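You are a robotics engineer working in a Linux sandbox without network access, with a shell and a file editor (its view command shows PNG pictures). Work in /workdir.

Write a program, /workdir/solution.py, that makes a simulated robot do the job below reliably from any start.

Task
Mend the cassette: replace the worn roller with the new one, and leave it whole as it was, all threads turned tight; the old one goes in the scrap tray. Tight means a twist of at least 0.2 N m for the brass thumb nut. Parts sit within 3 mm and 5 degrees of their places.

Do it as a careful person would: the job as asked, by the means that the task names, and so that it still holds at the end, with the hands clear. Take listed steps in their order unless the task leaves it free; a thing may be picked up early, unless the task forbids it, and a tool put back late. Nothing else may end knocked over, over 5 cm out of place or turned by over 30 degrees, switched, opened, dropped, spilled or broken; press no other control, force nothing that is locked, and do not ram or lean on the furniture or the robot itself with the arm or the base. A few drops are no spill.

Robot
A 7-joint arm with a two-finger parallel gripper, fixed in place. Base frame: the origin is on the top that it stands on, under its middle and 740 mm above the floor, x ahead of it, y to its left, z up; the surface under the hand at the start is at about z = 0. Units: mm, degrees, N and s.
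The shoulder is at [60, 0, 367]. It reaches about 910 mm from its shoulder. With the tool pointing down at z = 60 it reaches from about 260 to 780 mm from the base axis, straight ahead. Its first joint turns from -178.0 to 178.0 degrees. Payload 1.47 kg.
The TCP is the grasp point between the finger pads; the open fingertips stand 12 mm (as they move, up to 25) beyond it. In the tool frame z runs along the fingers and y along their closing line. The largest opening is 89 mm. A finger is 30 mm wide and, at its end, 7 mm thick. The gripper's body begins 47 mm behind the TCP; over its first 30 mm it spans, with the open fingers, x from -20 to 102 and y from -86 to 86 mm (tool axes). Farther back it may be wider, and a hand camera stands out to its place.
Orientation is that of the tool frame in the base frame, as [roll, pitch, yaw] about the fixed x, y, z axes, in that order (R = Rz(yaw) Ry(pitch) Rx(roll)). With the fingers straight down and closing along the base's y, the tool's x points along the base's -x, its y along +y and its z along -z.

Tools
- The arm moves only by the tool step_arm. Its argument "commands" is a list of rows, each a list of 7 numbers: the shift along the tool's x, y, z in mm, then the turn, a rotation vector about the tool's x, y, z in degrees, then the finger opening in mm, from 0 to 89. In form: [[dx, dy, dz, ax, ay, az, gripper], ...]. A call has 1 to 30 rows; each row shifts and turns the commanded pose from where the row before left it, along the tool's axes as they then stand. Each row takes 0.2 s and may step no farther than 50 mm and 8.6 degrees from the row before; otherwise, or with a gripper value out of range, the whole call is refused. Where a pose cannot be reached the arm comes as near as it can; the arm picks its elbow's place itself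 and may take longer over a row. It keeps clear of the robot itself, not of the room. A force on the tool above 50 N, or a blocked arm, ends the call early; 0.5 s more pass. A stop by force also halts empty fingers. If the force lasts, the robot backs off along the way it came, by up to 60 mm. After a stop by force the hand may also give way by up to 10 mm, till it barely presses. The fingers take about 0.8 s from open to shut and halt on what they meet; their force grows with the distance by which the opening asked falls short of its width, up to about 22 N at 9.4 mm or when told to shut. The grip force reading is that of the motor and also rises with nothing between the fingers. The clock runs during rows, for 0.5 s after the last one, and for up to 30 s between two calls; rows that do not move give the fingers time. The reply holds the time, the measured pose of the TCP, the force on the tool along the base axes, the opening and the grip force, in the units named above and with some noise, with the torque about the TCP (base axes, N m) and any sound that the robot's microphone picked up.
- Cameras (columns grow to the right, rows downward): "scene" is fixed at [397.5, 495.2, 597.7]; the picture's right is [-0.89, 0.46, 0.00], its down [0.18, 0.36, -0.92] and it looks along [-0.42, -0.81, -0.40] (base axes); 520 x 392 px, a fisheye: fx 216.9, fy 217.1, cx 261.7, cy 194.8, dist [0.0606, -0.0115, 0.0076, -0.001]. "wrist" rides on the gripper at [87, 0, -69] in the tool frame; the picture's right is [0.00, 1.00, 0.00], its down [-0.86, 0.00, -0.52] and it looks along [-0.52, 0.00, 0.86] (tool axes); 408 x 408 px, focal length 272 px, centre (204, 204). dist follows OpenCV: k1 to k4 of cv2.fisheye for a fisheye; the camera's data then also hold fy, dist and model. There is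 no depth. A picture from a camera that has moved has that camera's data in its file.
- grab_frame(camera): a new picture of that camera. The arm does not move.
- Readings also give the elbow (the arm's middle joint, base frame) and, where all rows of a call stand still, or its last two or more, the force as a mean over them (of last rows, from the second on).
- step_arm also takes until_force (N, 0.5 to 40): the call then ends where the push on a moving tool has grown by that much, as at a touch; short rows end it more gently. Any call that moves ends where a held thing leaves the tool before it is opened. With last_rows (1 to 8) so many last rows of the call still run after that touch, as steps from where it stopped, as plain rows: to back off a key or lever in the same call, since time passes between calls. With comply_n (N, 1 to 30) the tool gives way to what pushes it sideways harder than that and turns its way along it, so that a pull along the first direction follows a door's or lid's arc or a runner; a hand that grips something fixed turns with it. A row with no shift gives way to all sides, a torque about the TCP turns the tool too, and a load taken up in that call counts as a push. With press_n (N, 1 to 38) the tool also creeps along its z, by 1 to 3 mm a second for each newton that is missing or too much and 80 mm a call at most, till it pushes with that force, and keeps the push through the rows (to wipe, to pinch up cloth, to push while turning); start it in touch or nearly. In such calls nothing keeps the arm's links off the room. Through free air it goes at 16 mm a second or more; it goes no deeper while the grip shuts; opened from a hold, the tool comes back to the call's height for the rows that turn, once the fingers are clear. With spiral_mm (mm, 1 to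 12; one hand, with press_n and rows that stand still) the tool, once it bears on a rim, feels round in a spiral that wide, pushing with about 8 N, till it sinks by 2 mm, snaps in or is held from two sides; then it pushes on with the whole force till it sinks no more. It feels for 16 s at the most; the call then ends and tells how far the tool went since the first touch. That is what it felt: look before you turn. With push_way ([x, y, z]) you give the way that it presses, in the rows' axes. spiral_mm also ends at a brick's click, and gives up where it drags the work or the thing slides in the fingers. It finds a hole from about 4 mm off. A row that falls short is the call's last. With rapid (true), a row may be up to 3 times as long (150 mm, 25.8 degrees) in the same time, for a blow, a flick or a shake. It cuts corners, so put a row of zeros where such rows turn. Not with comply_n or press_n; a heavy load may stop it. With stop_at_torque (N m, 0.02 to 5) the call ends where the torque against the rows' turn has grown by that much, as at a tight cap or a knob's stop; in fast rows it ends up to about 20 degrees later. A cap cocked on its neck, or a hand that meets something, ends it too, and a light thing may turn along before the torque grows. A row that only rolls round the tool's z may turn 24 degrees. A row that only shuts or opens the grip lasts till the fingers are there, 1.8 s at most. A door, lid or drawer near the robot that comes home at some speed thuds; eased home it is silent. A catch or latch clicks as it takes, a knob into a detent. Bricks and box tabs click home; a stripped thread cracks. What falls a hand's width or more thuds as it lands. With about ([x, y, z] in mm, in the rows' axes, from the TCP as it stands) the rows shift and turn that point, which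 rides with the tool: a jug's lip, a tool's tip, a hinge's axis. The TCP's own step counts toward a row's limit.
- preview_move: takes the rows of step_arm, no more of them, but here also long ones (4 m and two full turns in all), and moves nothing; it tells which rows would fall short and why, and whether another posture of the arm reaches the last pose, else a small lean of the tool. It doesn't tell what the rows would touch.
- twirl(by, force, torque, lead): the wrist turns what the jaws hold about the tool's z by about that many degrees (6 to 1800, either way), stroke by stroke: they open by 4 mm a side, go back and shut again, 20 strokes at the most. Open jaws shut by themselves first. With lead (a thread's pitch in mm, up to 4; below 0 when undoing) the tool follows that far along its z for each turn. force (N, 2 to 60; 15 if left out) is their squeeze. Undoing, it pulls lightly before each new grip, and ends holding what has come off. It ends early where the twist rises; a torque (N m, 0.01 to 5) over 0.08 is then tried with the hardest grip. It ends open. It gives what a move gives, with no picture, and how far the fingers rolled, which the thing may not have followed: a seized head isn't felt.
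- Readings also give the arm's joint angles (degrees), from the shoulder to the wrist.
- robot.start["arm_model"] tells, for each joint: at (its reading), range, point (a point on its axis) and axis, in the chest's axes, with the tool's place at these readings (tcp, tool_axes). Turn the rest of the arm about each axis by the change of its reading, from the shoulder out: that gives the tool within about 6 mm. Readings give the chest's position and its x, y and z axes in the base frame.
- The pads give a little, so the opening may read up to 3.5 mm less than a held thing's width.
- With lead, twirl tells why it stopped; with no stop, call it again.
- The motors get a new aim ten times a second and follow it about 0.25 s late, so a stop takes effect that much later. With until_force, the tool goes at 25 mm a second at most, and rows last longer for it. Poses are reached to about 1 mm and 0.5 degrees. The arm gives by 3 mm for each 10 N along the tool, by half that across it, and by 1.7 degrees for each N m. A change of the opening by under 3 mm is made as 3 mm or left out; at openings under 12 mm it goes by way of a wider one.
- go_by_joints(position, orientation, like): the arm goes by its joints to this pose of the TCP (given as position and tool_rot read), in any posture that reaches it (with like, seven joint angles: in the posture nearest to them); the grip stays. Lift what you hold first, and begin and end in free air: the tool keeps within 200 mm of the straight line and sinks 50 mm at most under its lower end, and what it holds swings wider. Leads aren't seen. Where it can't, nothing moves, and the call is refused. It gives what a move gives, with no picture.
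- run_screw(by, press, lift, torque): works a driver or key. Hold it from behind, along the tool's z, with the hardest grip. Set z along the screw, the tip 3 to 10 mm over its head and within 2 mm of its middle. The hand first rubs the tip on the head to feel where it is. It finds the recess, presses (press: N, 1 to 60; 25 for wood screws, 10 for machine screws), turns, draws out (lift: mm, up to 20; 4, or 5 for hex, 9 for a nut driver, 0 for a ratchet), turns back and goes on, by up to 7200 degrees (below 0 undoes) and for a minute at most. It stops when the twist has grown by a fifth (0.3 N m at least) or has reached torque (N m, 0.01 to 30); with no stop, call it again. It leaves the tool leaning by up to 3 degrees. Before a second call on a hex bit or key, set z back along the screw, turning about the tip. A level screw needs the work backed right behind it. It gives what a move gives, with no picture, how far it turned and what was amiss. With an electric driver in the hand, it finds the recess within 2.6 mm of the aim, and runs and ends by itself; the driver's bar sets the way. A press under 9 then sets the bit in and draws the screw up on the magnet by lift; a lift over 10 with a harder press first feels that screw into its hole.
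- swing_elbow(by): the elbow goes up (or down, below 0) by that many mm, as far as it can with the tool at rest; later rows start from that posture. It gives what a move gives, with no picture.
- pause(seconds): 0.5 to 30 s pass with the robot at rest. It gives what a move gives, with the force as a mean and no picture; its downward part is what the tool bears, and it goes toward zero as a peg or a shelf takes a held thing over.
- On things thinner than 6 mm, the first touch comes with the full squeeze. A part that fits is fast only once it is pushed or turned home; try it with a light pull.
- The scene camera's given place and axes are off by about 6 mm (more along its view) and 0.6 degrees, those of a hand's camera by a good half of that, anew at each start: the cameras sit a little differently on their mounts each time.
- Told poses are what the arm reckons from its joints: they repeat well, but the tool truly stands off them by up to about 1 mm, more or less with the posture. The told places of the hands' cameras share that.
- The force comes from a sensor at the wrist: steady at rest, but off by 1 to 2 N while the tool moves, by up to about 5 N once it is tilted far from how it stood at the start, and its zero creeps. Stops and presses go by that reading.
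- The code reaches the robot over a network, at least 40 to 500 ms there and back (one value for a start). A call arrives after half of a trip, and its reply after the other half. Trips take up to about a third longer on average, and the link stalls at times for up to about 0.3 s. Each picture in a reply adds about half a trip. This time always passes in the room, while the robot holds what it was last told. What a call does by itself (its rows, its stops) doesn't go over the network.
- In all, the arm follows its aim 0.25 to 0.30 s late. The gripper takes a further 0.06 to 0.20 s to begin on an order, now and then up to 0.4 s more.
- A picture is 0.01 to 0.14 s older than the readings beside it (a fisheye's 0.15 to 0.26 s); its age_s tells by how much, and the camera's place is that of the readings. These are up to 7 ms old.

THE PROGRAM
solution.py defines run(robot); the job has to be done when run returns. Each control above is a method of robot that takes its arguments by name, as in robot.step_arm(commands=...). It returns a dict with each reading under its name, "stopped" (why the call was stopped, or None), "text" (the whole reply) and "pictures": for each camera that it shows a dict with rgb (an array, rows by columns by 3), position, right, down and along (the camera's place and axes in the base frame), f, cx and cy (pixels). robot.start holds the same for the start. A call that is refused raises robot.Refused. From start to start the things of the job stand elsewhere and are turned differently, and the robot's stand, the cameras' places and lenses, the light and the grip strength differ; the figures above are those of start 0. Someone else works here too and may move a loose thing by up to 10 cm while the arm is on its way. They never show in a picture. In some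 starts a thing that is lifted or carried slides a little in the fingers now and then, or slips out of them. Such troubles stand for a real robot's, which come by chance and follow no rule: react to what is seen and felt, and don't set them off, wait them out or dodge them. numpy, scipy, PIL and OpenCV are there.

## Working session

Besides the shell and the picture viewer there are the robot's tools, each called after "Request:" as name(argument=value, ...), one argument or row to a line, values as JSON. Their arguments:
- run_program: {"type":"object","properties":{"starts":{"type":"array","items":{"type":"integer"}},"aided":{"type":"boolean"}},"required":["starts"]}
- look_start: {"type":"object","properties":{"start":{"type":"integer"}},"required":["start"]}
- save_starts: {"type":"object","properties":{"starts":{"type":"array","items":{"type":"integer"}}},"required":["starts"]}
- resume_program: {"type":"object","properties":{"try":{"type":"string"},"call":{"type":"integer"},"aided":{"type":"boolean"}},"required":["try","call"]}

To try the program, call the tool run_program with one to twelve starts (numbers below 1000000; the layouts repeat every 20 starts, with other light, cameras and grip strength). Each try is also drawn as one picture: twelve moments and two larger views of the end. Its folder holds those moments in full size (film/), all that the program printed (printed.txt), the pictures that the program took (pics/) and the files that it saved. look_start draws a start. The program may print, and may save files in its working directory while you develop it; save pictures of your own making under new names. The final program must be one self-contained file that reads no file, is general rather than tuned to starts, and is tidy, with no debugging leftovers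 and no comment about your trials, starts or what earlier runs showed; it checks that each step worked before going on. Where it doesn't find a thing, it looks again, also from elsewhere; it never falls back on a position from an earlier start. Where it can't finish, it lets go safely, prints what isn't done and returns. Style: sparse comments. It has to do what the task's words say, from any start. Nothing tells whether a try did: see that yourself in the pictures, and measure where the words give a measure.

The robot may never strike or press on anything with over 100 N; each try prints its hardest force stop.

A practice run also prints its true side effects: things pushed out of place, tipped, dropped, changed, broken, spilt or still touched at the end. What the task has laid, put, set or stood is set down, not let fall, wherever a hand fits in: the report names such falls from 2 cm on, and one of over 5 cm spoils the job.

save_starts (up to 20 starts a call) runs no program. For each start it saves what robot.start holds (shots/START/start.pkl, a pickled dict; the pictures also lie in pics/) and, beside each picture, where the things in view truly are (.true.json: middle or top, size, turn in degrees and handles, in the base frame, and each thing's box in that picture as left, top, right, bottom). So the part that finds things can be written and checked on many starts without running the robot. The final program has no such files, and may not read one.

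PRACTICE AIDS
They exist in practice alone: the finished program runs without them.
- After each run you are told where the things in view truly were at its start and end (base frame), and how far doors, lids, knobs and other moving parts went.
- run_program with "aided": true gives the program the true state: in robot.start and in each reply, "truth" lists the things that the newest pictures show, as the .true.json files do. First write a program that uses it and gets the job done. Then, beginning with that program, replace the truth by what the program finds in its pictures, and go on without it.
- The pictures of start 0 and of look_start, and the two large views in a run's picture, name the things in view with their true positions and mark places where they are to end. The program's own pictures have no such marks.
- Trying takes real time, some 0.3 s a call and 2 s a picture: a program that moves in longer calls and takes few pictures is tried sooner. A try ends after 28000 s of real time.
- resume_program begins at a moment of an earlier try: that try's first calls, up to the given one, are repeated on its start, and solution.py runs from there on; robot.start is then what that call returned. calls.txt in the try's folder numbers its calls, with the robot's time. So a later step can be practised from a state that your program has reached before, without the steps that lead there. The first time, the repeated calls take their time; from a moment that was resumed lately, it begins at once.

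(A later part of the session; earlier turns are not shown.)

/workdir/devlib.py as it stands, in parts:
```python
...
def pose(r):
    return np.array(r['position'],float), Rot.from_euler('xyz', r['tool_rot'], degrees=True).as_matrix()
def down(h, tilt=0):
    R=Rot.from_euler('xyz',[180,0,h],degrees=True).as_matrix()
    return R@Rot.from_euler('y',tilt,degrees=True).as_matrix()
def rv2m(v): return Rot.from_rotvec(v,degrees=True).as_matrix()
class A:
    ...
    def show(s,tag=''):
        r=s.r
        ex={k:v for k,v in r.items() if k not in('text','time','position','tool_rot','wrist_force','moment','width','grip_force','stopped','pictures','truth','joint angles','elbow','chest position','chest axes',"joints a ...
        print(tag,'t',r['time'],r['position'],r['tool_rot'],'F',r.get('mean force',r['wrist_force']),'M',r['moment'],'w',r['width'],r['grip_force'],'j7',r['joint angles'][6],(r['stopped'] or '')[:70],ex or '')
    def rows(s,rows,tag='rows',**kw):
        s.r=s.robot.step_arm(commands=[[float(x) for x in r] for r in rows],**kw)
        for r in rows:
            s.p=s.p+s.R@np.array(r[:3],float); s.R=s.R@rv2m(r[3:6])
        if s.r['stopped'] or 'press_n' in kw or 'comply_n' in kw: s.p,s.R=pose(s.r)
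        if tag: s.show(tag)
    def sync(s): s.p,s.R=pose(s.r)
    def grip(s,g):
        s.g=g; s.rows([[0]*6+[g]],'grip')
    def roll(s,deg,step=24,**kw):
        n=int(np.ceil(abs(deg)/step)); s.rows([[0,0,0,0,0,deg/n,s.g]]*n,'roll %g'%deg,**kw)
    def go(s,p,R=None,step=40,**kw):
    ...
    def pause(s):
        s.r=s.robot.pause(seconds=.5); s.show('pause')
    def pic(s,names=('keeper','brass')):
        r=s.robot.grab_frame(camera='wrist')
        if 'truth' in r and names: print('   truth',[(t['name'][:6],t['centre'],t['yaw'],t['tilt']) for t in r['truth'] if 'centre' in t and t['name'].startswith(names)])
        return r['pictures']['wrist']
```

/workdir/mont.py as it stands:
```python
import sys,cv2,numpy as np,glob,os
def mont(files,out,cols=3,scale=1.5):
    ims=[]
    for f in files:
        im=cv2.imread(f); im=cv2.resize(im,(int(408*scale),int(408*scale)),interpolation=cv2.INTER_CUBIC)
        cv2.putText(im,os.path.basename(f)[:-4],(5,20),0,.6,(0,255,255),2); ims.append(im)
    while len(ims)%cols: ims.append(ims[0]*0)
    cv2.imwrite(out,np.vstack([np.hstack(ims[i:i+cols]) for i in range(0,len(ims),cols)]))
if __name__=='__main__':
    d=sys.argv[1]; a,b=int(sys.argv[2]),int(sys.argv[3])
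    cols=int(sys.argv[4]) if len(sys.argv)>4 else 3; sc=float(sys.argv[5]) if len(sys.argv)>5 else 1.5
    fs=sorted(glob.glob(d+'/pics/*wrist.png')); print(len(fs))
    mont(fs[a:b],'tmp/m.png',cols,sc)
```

```bash
cd /workdir; python3 - <<'EOF'
s=open('devlib.py').read()
s=s.replace("""        for r in rows:
            s.p=s.p+s.R@np.array(r[:3],float); s.R=s.R@rv2m(r[3:6])
        if s.r['stopped'] or 'press_n' in kw or 'comply_n' in kw: s.p,s.R=pose(s.r)
""","""        p0=s.p
        for r in rows:
            s.p=s.p+s.R@np.array(r[:3],float); s.R=s.R@rv2m(r[3:6])
        d=s.p-p0
        if s.r['stopped'] and 'lies on the row' in s.r['stopped'] and d@d>.01:
            s.p=p0+d*((pose(s.r)[0]-p0)@d)/(d@d)
        elif s.r['stopped'] or 'press_n' in kw or 'comply_n' in kw: s.p,s.R=pose(s.r)
""").replace("(r['stopped'] or '')[:70],ex or '')","(r['stopped'] or '')[:150],{k:v for k,v in ex.items() if not k.startswith('stopped')} or '')")
open('devlib.py','w').write(s)
EOF
cat > solution.py <<'EOF'
import sys; sys.path.insert(0,'/workdir')
from devlib import *
def run(robot):
    a=A(robot,30)
    for x,spot in ((362,(450,190)),(298,(500,-200))):
        a.g=30
        a.go([x,190,130],down(90)); a.pic()
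        a.go([x,190,77]); a.pic()
        a.grip(0); a.pause(); a.pic()
        a.go([x,190,105],step=2,until_force=15); a.pause(); a.pic()
        a.go([x,190,130]); a.pic()
        if x==298: a.go([x,-100,130])
        a.go([*spot,130]); a.go([*spot,35]); a.go([*spot,15],step=1.5,until_force=4); a.pic(); a.grip(30); a.go([*spot,130]); a.pic()
    a.g=66
    a.go([330,130,130],down(180)); a.pic(('worn',))
    a.go([330,130,160],down(90)); a.pic(('worn',))
    a.go([330,130,130],down(180))
    a.go([330,130,58],step=3,until_force=5); a.pic(('worn',))
    a.grip(0); a.pause()
    a.go([330,130,80],step=2,until_force=15); a.pause();a.pic(('worn',))
    a.go([330,130,150]); a.pic(('worn',))
    a.go([310,490,150]); a.pic(('worn',))
    a.go([310,490,55]); a.go([310,490,30],step=1.5,until_force=4); a.grip(66); a.go([310,490,150]); a.pic(('worn',))
    a.go([330,130,120],down(180)); a.pic(('worn',))
    a.go([330,130,120],down(90)); a.pic(('worn',))
    a.go([330,190,110],down(90)); a.pic(('worn',))
EOF
```

```text
(no output)
```

Request:
resume_program(
  try="005_start12",
  call=162,
  aided=true,
)

```text
start 12: the program ran to its end; ended at 350 s after 66 calls; force stops 0; side effects: none; picture: runs/006_start12/film.png
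truly, at the start (base frame, mm): roller middle [330.0, 330.0, 44.0], turned -90.0 degrees; roller middle [330.0, 250.0, 44.0], turned -90.0 degrees; roller middle [280.0, -207.0, 27.0], turned 51.0 degrees; roller middle [330.0, 50.0, 44.0], turned -90.0 degrees; keeper bar middle [298.0, 190.0, 54.0], turned -90.0 degrees; keeper bar middle [362.0, 190.0, 54.0], turned -90.0 degrees; brass thumb nut middle [298.0, 190.0, 64.0], turned -90.0 degrees; brass thumb nut middle [362.0, 190.0, 64.0], turned -90.0 degrees; worn roller middle [330.0, 130.0, 44.0], turned -90.0 degrees; scrap tray top [310.0, 490.0, 4.0], turned -90.0 degrees; scrap tray middle [310.0, 490.0, 20.0], turned -90.0 degrees; leaflet middle [581.0, 186.0, 133.0], turned -79.0 degrees
truly, at the end (base frame, mm): roller middle [330.0, 330.0, 44.0], turned -90.0 degrees; roller middle [330.0, 250.0, 44.0], turned -90.0 degrees; roller middle [330.0, 50.0, 44.0], turned -90.0 degrees; keeper bar middle [502.0, -200.0, 4.0], turned -90.0 degrees; keeper bar middle [450.0, 191.0, 4.0], turned -90.0 degrees; brass thumb nut middle [400.0, -59.0, 6.0], turned -140.0 degrees; brass thumb nut middle [399.0, -121.0, 6.0], turned -164.0 degrees; worn roller middle [309.0, 488.0, 31.0], turned -90.0 degrees; scrap tray top [310.0, 490.0, 4.0], turned -90.0 degrees; leaflet middle [585.0, 186.0, 133.0], turned -80.0 degrees; roller stand middle [290.0, -100.0, 20.0], turned -90.0 degrees; scrap tray middle [310.0, 490.0, 20.0], turned -90.0 degrees
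 0.0, -179.9] F [-0.1, 0.3, -0.1] M [-0.05, 0.0, 0.01] w 65.7 0.1 j7 -160.4  
go [330. 130.  58.] t 321.9 [330.4, 128.7, 59.1] [179.7, -0.1, -180.0] F [0.0, 0.3, -0.1] M [-0.06, 0.01, 0.01] w 65.7 0.1 j7 -138.8  
   truth [('worn r', [330.0, 130.0, 44.0], -90.0, 0)]
grip t 324.3 [330.4, 129.7, 59.4] [179.7, 0.0, -179.9] F [-0.33, 0.95, 0.43] M [-0.06, 0.01, -0.01] w 53.6 20.5 j7 -138.8  
pause t 325.5 [330.4, 129.7, 59.4] [179.7, 0.0, -179.9] F [-0.41, 0.46, 0.58] M [-0.04, -0.04, 0.0] w 53.6 21.1 j7 -138.8  
go [330. 130.  80.] t 328.5 [330.5, 129.0, 81.1] [179.7, -0.1, -179.9] F [0.0, 0.3, -1.3] M [-0.04, 0.01, 0.01] w 53.6 21.1 j7 -145.8  
pause t 329.8 [330.6, 129.1, 81.1] [179.7, -0.1, -179.9] F [0.06, 0.2, -1.31] M [-0.04, 0.02, 0.01] w 53.6 20.1 j7 -145.8  
   truth [('worn r', [330.0, 129.0, 66.0], -90.0, 1)]
go [330. 130. 150.] t 331.3 [330.6, 128.5, 151.2] [179.7, -0.1, -179.9] F [0.1, 0.1, -1.0] M [-0.03, 0.0, 0.01] w 53.6 20.8 j7 -163.9  
   truth [('worn r', [330.0, 129.0, 136.0], -90.0, 1)]
go [310. 490. 150.] t 334.5 [309.9, 489.1, 151.9] [179.8, 0.0, -179.9] F [-0.2, 0.3, -1.0] M [-0.04, -0.02, 0.01] w 53.6 20.9 j7 -99.1  
   truth [('worn r', [309.0, 489.0, 137.0], -90.0, 1)]
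go [310. 490.  55.] t 336.2 [310.2, 490.2, 58.3] [179.6, 0.0, -179.9] F [-0.2, 0.1, -0.5] M [0.0, -0.03, 0.01] w 53.6 21.5 j7 -94.2  
go [310. 490.  30.] t 339.1 [309.7, 489.5, 46.6] [179.6, 0.0, -179.9] F [-0.1, 0.7, -0.1] M [0.01, -0.01, 0.0] w 53.6 20.8 j7 -93.7 stopped in row 10: the force on the tool changed by as much as was asked; the commanded pose now lies on the row's line, as far along as the tool got 
grip t 340.2 [309.7, 489.4, 46.5] [179.6, -0.1, -179.9] F [-0.26, 0.15, 0.05] M [-0.01, -0.03, 0.01] w 65.9 0.0 j7 -93.7  
go [310. 490. 150.] t 341.8 [309.5, 488.8, 150.2] [179.6, 0.0, -179.9] F [-0.3, 0.4, 0.1] M [-0.07, -0.04, 0.0] w 65.9 0.1 j7 -98.7  
   truth [('worn r', [309.0, 488.0, 31.0], -90.0, 4)]
go [330. 130. 120.] t 344.9 [330.8, 128.6, 118.0] [179.5, -0.1, -179.9] F [-0.4, -0.2, 0.1] M [0.02, -0.05, 0.0] w 65.9 0.0 j7 -161.3  
   truth [('worn r', [309.0, 488.0, 31.0], -90.0, 4)]
go [330. 130. 120.] t 348.5 [330.3, 129.0, 118.2] [180.0, -0.1, 90.1] F [0.0, 0.1, 0.1] M [-0.02, 0.01, 0.01] w 65.9 0.0 j7 -71.4  
   truth [('worn r', [309.0, 488.0, 31.0], -90.0, 4)]
go [330. 190. 110.] t 350.0 [330.3, 188.7, 108.5] [180.0, 0.0, 90.3] F [0.0, 0.3, 0.2] M [-0.04, 0.0, 0.01] w 65.9 0.0 j7 -45.6  
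   truth [('worn r', [309.0, 488.0, 31.0], -90.0, 4)]
```

```bash
cd /workdir; d=$(ls -d runs/* | tail -1); echo $d; cat $d/printed.txt | cut -c1-190 | head -50;  python3 mont.py $d 1 25 5 1
```

```text
runs/006_start12
go [362. 190. 130.] t 260.5 [362.7, 189.8, 130.6] [-179.8, -0.3, 90.1] F [0.1, 0.1, 0.0] M [-0.02, 0.02, 0.01] w 30.0 0.0 j7 -56.2  
   truth [('keeper', [298.0, 190.0, 54.0], -90.0, 0), ('keeper', [362.0, 190.0, 54.0], -90.0, 0), ('brass ', [400.0, -59.0, 6.0], -140.0, 0), ('brass ', [399.0, -121.0, 6.0], -164.0, 0)]
go [362. 190.  77.] t 262.0 [362.3, 189.8, 77.1] [-179.8, -0.2, 90.2] F [0.0, 0.2, -0.1] M [-0.03, 0.01, 0.0] w 30.0 0.1 j7 -45.3  
   truth [('keeper', [298.0, 190.0, 54.0], -90.0, 0), ('keeper', [362.0, 190.0, 54.0], -90.0, 0), ('brass ', [400.0, -59.0, 6.0], -140.0, 0), ('brass ', [399.0, -121.0, 6.0], -164.0, 0)]
grip t 263.8 [362.1, 189.7, 77.2] [-179.8, -0.3, 90.2] F [-0.13, 0.15, 0.0] M [-0.01, 0.02, 0.01] w 18.1 20.9 j7 -45.4  
pause t 265.0 [362.1, 189.7, 77.2] [-179.8, -0.3, 90.2] F [-0.23, 0.1, -0.08] M [-0.03, 0.02, 0.02] w 18.1 20.7 j7 -45.4  
   truth [('keeper', [298.0, 190.0, 54.0], -90.0, 0), ('keeper', [362.0, 190.0, 54.0], -90.0, 0), ('brass ', [400.0, -59.0, 6.0], -140.0, 0), ('brass ', [399.0, -121.0, 6.0], -164.0, 0)]
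go [362. 190. 105.] t 269.1 [362.0, 189.7, 105.7] [-179.8, -0.3, 90.2] F [-0.1, 0.1, -1.2] M [-0.02, 0.0, 0.0] w 18.1 20.5 j7 -51.2  
pause t 270.4 [362.1, 189.8, 105.7] [-179.8, -0.3, 90.2] F [-0.08, 0.13, -1.19] M [-0.03, 0.01, 0.0] w 18.1 21.1 j7 -51.2  
   truth [('keeper', [298.0, 190.0, 54.0], -90.0, 0), ('keeper', [362.0, 190.0, 83.0], -90.0, 0), ('brass ', [400.0, -59.0, 6.0], -140.0, 0), ('brass ', [399.0, -121.0, 6.0], -164.0, 0)]
go [362. 190. 130.] t 271.7 [362.0, 189.7, 131.3] [-179.8, -0.3, 90.1] F [0.0, 0.3, -0.8] M [-0.04, 0.0, 0.0] w 18.1 21.5 j7 -56.3  
   truth [('keeper', [298.0, 190.0, 54.0], -90.0, 0), ('keeper', [362.0, 190.0, 108.0], -90.0, 0), ('brass ', [400.0, -59.0, 6.0], -140.0, 0), ('brass ', [399.0, -121.0, 6.0], -164.0, 0)]
go [450. 190. 130.] t 273.6 [450.3, 190.0, 131.0] [-180.0, -0.4, 90.1] F [-0.2, 0.0, -1.1] M [-0.01, -0.02, 0.0] w 18.1 20.9 j7 -56.6  
go [450. 190.  35.] t 275.0 [450.6, 191.1, 35.5] [179.9, -0.5, 90.2] F [-0.2, 0.0, -1.2] M [0.0, 0.03, 0.02] w 18.1 20.8 j7 -48.2  
go [450. 190.  15.] t 277.5 [450.2, 190.2, 27.2] [-180.0, -0.3, 90.2] F [-0.3, 0.3, 0.3] M [-0.06, -0.01, 0.07] w 18.1 20.5 j7 -47.5 stopped in row 9: the force on the tool changed by as muc
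   truth [('keeper', [298.0, 190.0, 54.0], -90.0, 0), ('keeper', [450.0, 191.0, 4.0], -90.0, 0), ('brass ', [400.0, -59.0, 6.0], -140.0, 0), ('brass ', [399.0, -121.0, 6.0], -164.0, 0)]
grip t 279.2 [450.2, 190.2, 27.1] [-180.0, -0.3, 90.2] F [-0.28, 0.2, 0.19] M [-0.03, -0.04, 0.0] w 29.5 0.1 j7 -47.5  
go [450. 190. 130.] t 280.6 [449.4, 189.7, 129.7] [-180.0, -0.3, 90.2] F [-0.1, 0.2, 0.0] M [-0.03, -0.01, 0.0] w 29.5 0.0 j7 -56.0  
   truth [('keeper', [298.0, 190.0, 54.0], -90.0, 0), ('keeper', [450.0, 191.0, 4.0], -90.0, 0), ('brass ', [400.0, -59.0, 6.0], -140.0, 0), ('brass ', [399.0, -121.0, 6.0], -164.0, 0)]
go [298. 190. 130.] t 282.5 [298.1, 189.3, 130.1] [179.8, -0.2, 90.2] F [-0.3, 0.0, -0.1] M [0.01, -0.02, 0.02] w 29.5 0.1 j7 -58.0  
   truth [('keeper', [298.0, 190.0, 54.0], -90.0, 0), ('keeper', [450.0, 191.0, 4.0], -90.0, 0), ('brass ', [400.0, -59.0, 6.0], -140.0, 0), ('brass ', [399.0, -121.0, 6.0], -164.0, 0)]
go [298. 190.  77.] t 284.2 [297.7, 189.7, 76.8] [-180.0, -0.2, 90.2] F [-0.2, 0.1, 0.1] M [-0.02, -0.03, 0.0] w 29.5 0.0 j7 -36.3  
   truth [('keeper', [298.0, 190.0, 54.0], -90.0, 0), ('keeper', [450.0, 191.0, 4.0], -90.0, 0), ('brass ', [400.0, -59.0, 6.0], -140.0, 0), ('brass ', [399.0, -121.0, 6.0], -164.0, 0)]
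grip t 286.0 [297.9, 189.7, 77.1] [-180.0, -0.3, 90.2] F [0.0, 0.05, 0.22] M [0.0, 0.0, 0.0] w 18.1 21.0 j7 -36.4  
pause t 287.2 [297.8, 189.7, 77.1] [-180.0, -0.2, 90.2] F [0.21, 0.01, 0.3] M [-0.01, -0.01, 0.0] w 18.1 20.0 j7 -36.4  
   truth [('keeper', [298.0, 190.0, 54.0], -90.0, 0), ('keeper', [450.0, 191.0, 4.0], -90.0, 0), ('brass ', [400.0, -59.0, 6.0], -140.0, 0), ('brass ', [399.0, -121.0, 6.0], -164.0, 0)]
go [298. 190. 105.] t 291.3 [297.8, 189.5, 105.9] [-180.0, -0.2, 90.2] F [-0.4, 0.2, -1.6] M [-0.04, -0.04, 0.0] w 18.1 20.5 j7 -50.9  
pause t 292.6 [297.8, 189.5, 105.8] [-180.0, -0.2, 90.2] F [-0.33, 0.16, -1.57] M [-0.02, -0.04, 0.0] w 18.1 20.8 j7 -50.8  
   truth [('keeper', [298.0, 190.0, 83.0], -90.0, 0), ('keeper', [450.0, 191.0, 4.0], -90.0, 0), ('brass ', [400.0, -59.0, 6.0], -140.0, 0), ('brass ', [399.0, -121.0, 6.0], -164.0, 0)]
go [298. 190. 130.] t 293.9 [297.6, 189.8, 130.9] [-180.0, -0.2, 90.2] F [-0.3, 0.2, -1.3] M [-0.04, -0.02, 0.01] w 18.1 20.8 j7 -59.0  
   truth [('keeper', [299.0, 190.0, 108.0], -90.0, 0), ('keeper', [450.0, 191.0, 4.0], -90.0, 0), ('brass ', [400.0, -59.0, 6.0], -140.0, 0), ('brass ', [399.0, -121.0, 6.0], -164.0, 0)]
go [ 298. -100.  130.] t 296.6 [298.3, -101.1, 129.7] [-180.0, -0.3, 90.2] F [-0.1, 0.2, -1.3] M [-0.04, -0.01, 0.01] w 18.1 20.8 j7 -112.5  
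go [ 500. -200.  130.] t 298.6 [501.1, -201.1, 128.0] [-179.9, -0.3, 90.2] F [0.1, 0.2, -1.1] M [-0.04, 0.01, 0.01] w 18.1 20.7 j7 -115.8  
go [ 500. -200.   35.] t 300.0 [501.0, -199.6, 33.1] [-180.0, -0.3, 90.2] F [0.1, 0.2, -1.3] M [-0.03, 0.03, 0.01] w 18.1 20.9 j7 -115.8  
go [ 500. -200.   15.] t 302.2 [501.6, -200.2, 27.3] [-180.0, -0.3, 90.2] F [-0.2, 0.1, 0.2] M [-0.07, 0.01, 0.03] w 18.1 21.0 j7 -115.7 stopped in row 7: the force on the tool changed by as
   truth [('keeper', [502.0, -200.0, 4.0], -90.0, 0), ('keeper', [450.0, 191.0, 4.0], -90.0, 0), ('brass ', [400.0, -59.0, 6.0], -140.0, 0), ('brass ', [399.0, -121.0, 6.0], -164.0, 0)]
grip t 304.0 [501.6, -200.2, 27.3] [-180.0, -0.3, 90.2] F [-0.01, 0.04, 0.11] M [-0.01, 0.03, 0.01] w 29.5 0.2 j7 -115.7  
go [ 500. -200.  130.] t 305.4 [500.7, -200.2, 129.9] [-180.0, -0.3, 90.2] F [-0.1, 0.3, 0.2] M [-0.06, 0.0, 0.01] w 29.5 0.0 j7 -115.1  
   truth [('keeper', [502.0, -200.0, 4.0], -90.0, 0), ('keeper', [450.0, 191.0, 4.0], -90.0, 0), ('brass ', [400.0, -59.0, 6.0], -140.0, 0), ('brass ', [399.0, -121.0, 6.0], -164.0, 0)]
go [330. 130. 130.] t 309.0 [330.0, 129.1, 131.3] [179.9, 0.1, -179.6] F [-0.2, 0.1, 0.1] M [-0.02, -0.02, 0.01] w 65.7 0.0 j7 -160.8  
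   truth [('worn r', [330.0, 130.0, 44.0], -90.0, 0)]
go [330. 130. 160.] t 312.6 [330.9, 129.0, 161.5] [179.9, -0.3, 90.1] F [0.1, 0.3, -0.1] M [-0.05, 0.02, 0.0] w 65.7 0.0 j7 -79.0  
   truth [('worn r', [330.0, 130.0, 44.0], -90.0, 0)]
go [330. 130. 130.] t 316.1 [330.4, 129.1, 131.7] [179.7, 0.0, -179.9] F [-0.1, 0.3, -0.1] M [-0.05, 0.0, 0.01] w 65.7 0.1 j7 -160.4  
go [330. 130.  58.] t 321.9 [330.4, 128.7, 59.1] [179.7, -0.1, -180.0] F [0.0, 0.3, -0.1] M [-0.06, 0.01, 0.01] w 65.7 0.1 j7 -138.8  
   truth [('worn r', [330.0, 130.0, 44.0], -90.0, 0)]
grip t 324.3 [330.4, 129.7, 59.4] [179.7, 0.0, -179.9] F [-0.33, 0.95, 0.43] M [-0.06, 0.01, -0.01] w 53.6 20.5 j7 -138.8  
pause t 325.5 [330.4, 129.7, 59.4] [179.7, 0.0, -179.9] F [-0.41, 0.46, 0.58] M [-0.04, -0.04, 0.0] w 53.6 21.1 j7 -138.8  
go [330. 130.  80.] t 328.5 [330.5, 129.0, 81.1] [179.7, -0.1, -179.9] F [0.0, 0.3, -1.3] M [-0.04, 0.01, 0.01] w 53.6 21.1 j7 -145.8  
pause t 329.8 [330.6, 129.1, 81.1] [179.7, -0.1, -179.9] F [0.06, 0.2, -1.31] M [-0.04, 0.02, 0.01] w 53.6 20.1 j7 -145.8  
24
```

View /workdir/tmp/m.png

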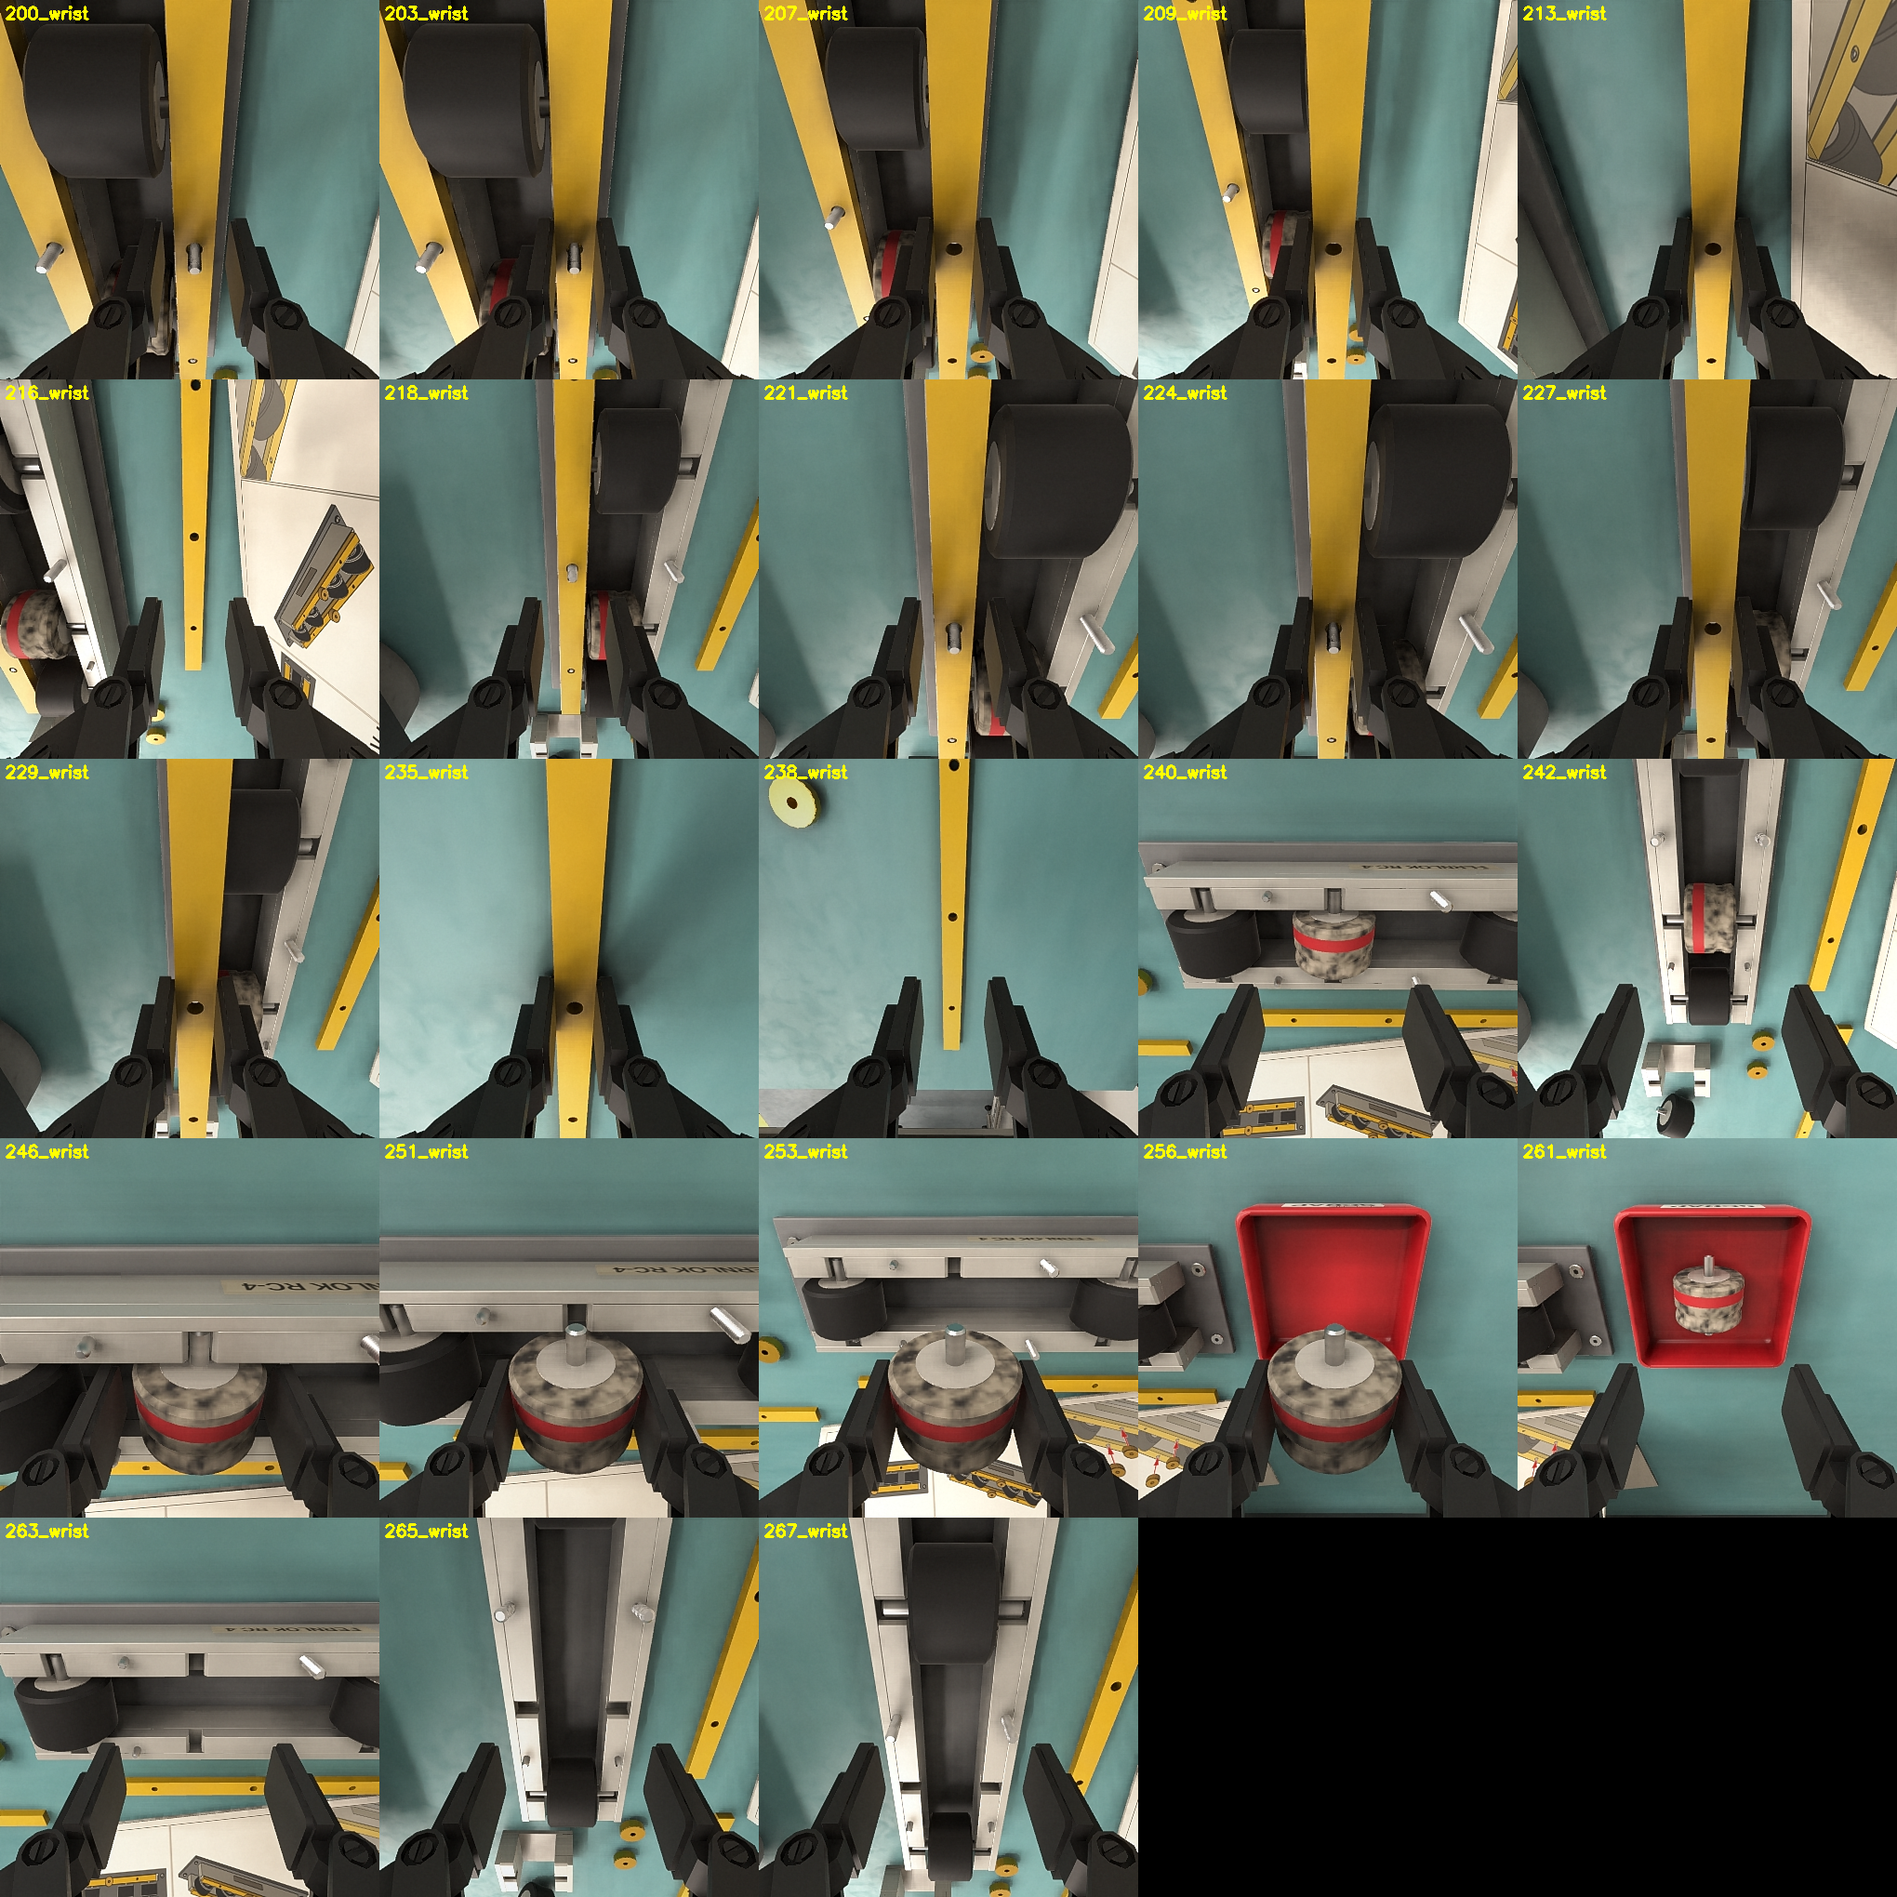

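```bash
cd /workdir; cat > solution.py <<'EOF'
import sys; sys.path.insert(0,'/workdir')
from devlib import *
def run(robot):
    a=A(robot,75)
    a.go([330,100,150],down(60))
    a.go([280,-207,150],down(-39)); a.pic(('roller',))
    a.go([280,-207,42]); a.grip(0); a.go([280,-207,150]); a.pic(('roller',))
    a.go([330,130,150],down(0)); a.go([330,130,85])
    for dx,dy in ((0,0),(0,1.5),(0,2.5),(0,4),(1.5,0),(2.5,0),(4,0),(0,0)):
        print('== roller',dx,dy)
        a.go([330+dx,130+dy,78]); a.go([330+dx,130+dy,52],step=1.5,until_force=5); 
        if dx==dy==0: a.pic(('roller',))
        if (dx,dy)==(4,0): a.pic(('roller',))
        if (dx,dy)!=(0,0) or a.r['time']<385: a.go([330+dx,130+dy,78])
    a.grip(66); a.go([330,130,130]); a.pic(('roller',))
    a.g=30
    a.go([502,-200,130],down(90)); a.go([502,-200,27]); a.grip(0); a.go([502,-200,130]); a.pic()
    a.go([298,190,130]); a.go([298,190,103]); a.pic()
    for k,(dx,dy,dh) in enumerate(((0,0,0),(1,0,0),(2,0,0),(0,1,0),(0,2,0),(0,0,.5),(0,0,1),(0,0,2),(0,0,0))):
        print('== bar',dx,dy,dh)
        a.go([298+dx,190+dy,101],down(90+dh)); a.go([298+dx,190+dy,72],step=1.5,until_force=5); 
        a.pic(('keeper',))
        if k<8: a.go([298+dx,190+dy,101],step=3)
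    a.grip(30); a.go([298,190,130]); a.pic()
EOF
```

```text
(no output)
```

Request:
resume_program(
  try="006_start12",
  call=228,
  aided=true,
)

```text
start 12: the program ran to its end; ended at 493 s after 84 calls; force stops 0; side effects: none; picture: runs/007_start12/film.png
truly, at the start (base frame, mm): roller middle [330.0, 330.0, 44.0], turned -90.0 degrees; roller middle [330.0, 250.0, 44.0], turned -90.0 degrees; roller middle [280.0, -207.0, 27.0], turned 51.0 degrees; roller middle [330.0, 50.0, 44.0], turned -90.0 degrees; keeper bar middle [298.0, 190.0, 54.0], turned -90.0 degrees; keeper bar middle [362.0, 190.0, 54.0], turned -90.0 degrees; brass thumb nut middle [298.0, 190.0, 64.0], turned -90.0 degrees; brass thumb nut middle [362.0, 190.0, 64.0], turned -90.0 degrees; worn roller middle [330.0, 130.0, 44.0], turned -90.0 degrees; scrap tray top [310.0, 490.0, 4.0], turned -90.0 degrees; scrap tray middle [310.0, 490.0, 20.0], turned -90.0 degrees; leaflet middle [581.0, 186.0, 133.0], turned -79.0 degrees
truly, at the end (base frame, mm): roller middle [330.0, 330.0, 44.0], turned -90.0 degrees; roller middle [330.0, 250.0, 44.0], turned -90.0 degrees; roller middle [332.0, 130.0, 44.0], turned 90.0 degrees; roller middle [330.0, 50.0, 44.0], turned -90.0 degrees; keeper bar middle [298.0, 190.0, 54.0], turned -90.0 degrees; keeper bar middle [450.0, 191.0, 4.0], turned -90.0 degrees; worn roller middle [309.0, 488.0, 31.0], turned -90.0 degrees; scrap tray top [310.0, 490.0, 4.0], turned -90.0 degrees; leaflet middle [585.0, 186.0, 133.0], turned -80.0 degrees; roller stand middle [290.0, -100.0, 20.0], turned -90.0 degrees; scrap tray middle [310.0, 490.0, 20.0], turned -90.0 degrees
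 commanded pose now lies on the row's line, as far along as the tool got 
   truth [('keeper', [298.0, 190.0, 54.0], -90.0, 0), ('keeper', [450.0, 191.0, 4.0], -90.0, 0)]
go [298. 190. 101.] t 467.3 [298.0, 190.0, 100.7] [179.9, -0.3, 90.4] F [0.2, 0.1, -1.2] M [-0.01, 0.05, 0.01] w 18.1 21.0 j7 -76.5  
== bar 0 0 1
go [298. 190. 101.] t 468.5 [297.9, 190.1, 101.4] [179.9, -0.3, 90.9] F [0.1, 0.2, -1.2] M [-0.03, 0.03, 0.01] w 18.1 20.9 j7 -76.5  
go [298. 190.  72.] t 473.5 [297.4, 190.3, 74.8] [179.9, -0.3, 90.6] F [-1.1, 0.3, -0.3] M [0.1, -0.02, -0.15] w 18.1 20.9 j7 -90.2 stopped in row 20: the force on the tool changed by as much as was asked; the commanded pose now lies on the row's line, as far along as the tool got 
   truth [('keeper', [298.0, 190.0, 54.0], -90.0, 0), ('keeper', [450.0, 191.0, 4.0], -90.0, 0)]
go [298. 190. 101.] t 476.4 [297.2, 189.8, 100.8] [179.9, -0.3, 90.9] F [0.0, 0.2, -1.5] M [-0.04, 0.01, 0.01] w 18.1 21.3 j7 -76.4  
== bar 0 0 2
go [298. 190. 101.] t 477.5 [297.6, 189.8, 100.7] [179.9, -0.3, 91.6] F [-0.1, 0.2, -1.3] M [-0.03, 0.0, 0.0] w 18.1 20.9 j7 -77.0  
go [298. 190.  72.] t 481.2 [297.7, 190.5, 82.5] [179.9, -0.3, 91.6] F [0.0, -0.4, 0.4] M [0.13, -0.01, 0.01] w 18.1 20.9 j7 -86.9 stopped in row 15: the force on the tool changed by as much as was asked; the commanded pose now lies on the row's line, as far along as the tool got 
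   truth [('keeper', [298.0, 191.0, 62.0], -89.0, 0), ('keeper', [450.0, 191.0, 4.0], -90.0, 0)]
go [298. 190. 101.] t 483.8 [297.3, 190.2, 101.2] [179.9, -0.2, 91.6] F [0.0, 0.2, -1.3] M [-0.03, 0.01, 0.01] w 18.1 21.1 j7 -76.6  
== bar 0 0 0
go [298. 190. 101.] t 484.8 [297.2, 190.4, 101.0] [179.9, -0.3, 89.9] F [-0.1, 0.4, -1.3] M [-0.07, 0.0, 0.01] w 18.1 21.0 j7 -75.3  
go [298. 190.  72.] t 489.7 [297.4, 190.3, 74.6] [179.9, -0.2, 90.0] F [-1.9, 0.3, 1.7] M [-0.06, -0.02, 0.03] w 18.1 21.3 j7 -89.1 stopped in row 20: the force on the tool changed by as much as was asked; the commanded pose now lies on the row's line, as far along as the tool got 
   truth [('keeper', [298.0, 190.0, 54.0], -90.0, 0), ('keeper', [450.0, 191.0, 4.0], -90.0, 0)]
grip t 491.4 [297.4, 190.2, 74.6] [179.9, -0.2, 89.8] F [-0.39, 0.04, 0.39] M [0.0, -0.01, 0.01] w 29.5 0.1 j7 -89.1  
go [298. 190. 130.] t 492.8 [297.5, 189.3, 130.1] [179.9, -0.3, 89.8] F [0.0, 0.1, -0.3] M [-0.02, 0.0, 0.01] w 29.5 0.0 j7 -74.2  
   truth [('keeper', [298.0, 190.0, 54.0], -90.0, 0), ('keeper', [450.0, 191.0, 4.0], -90.0, 0)]
```

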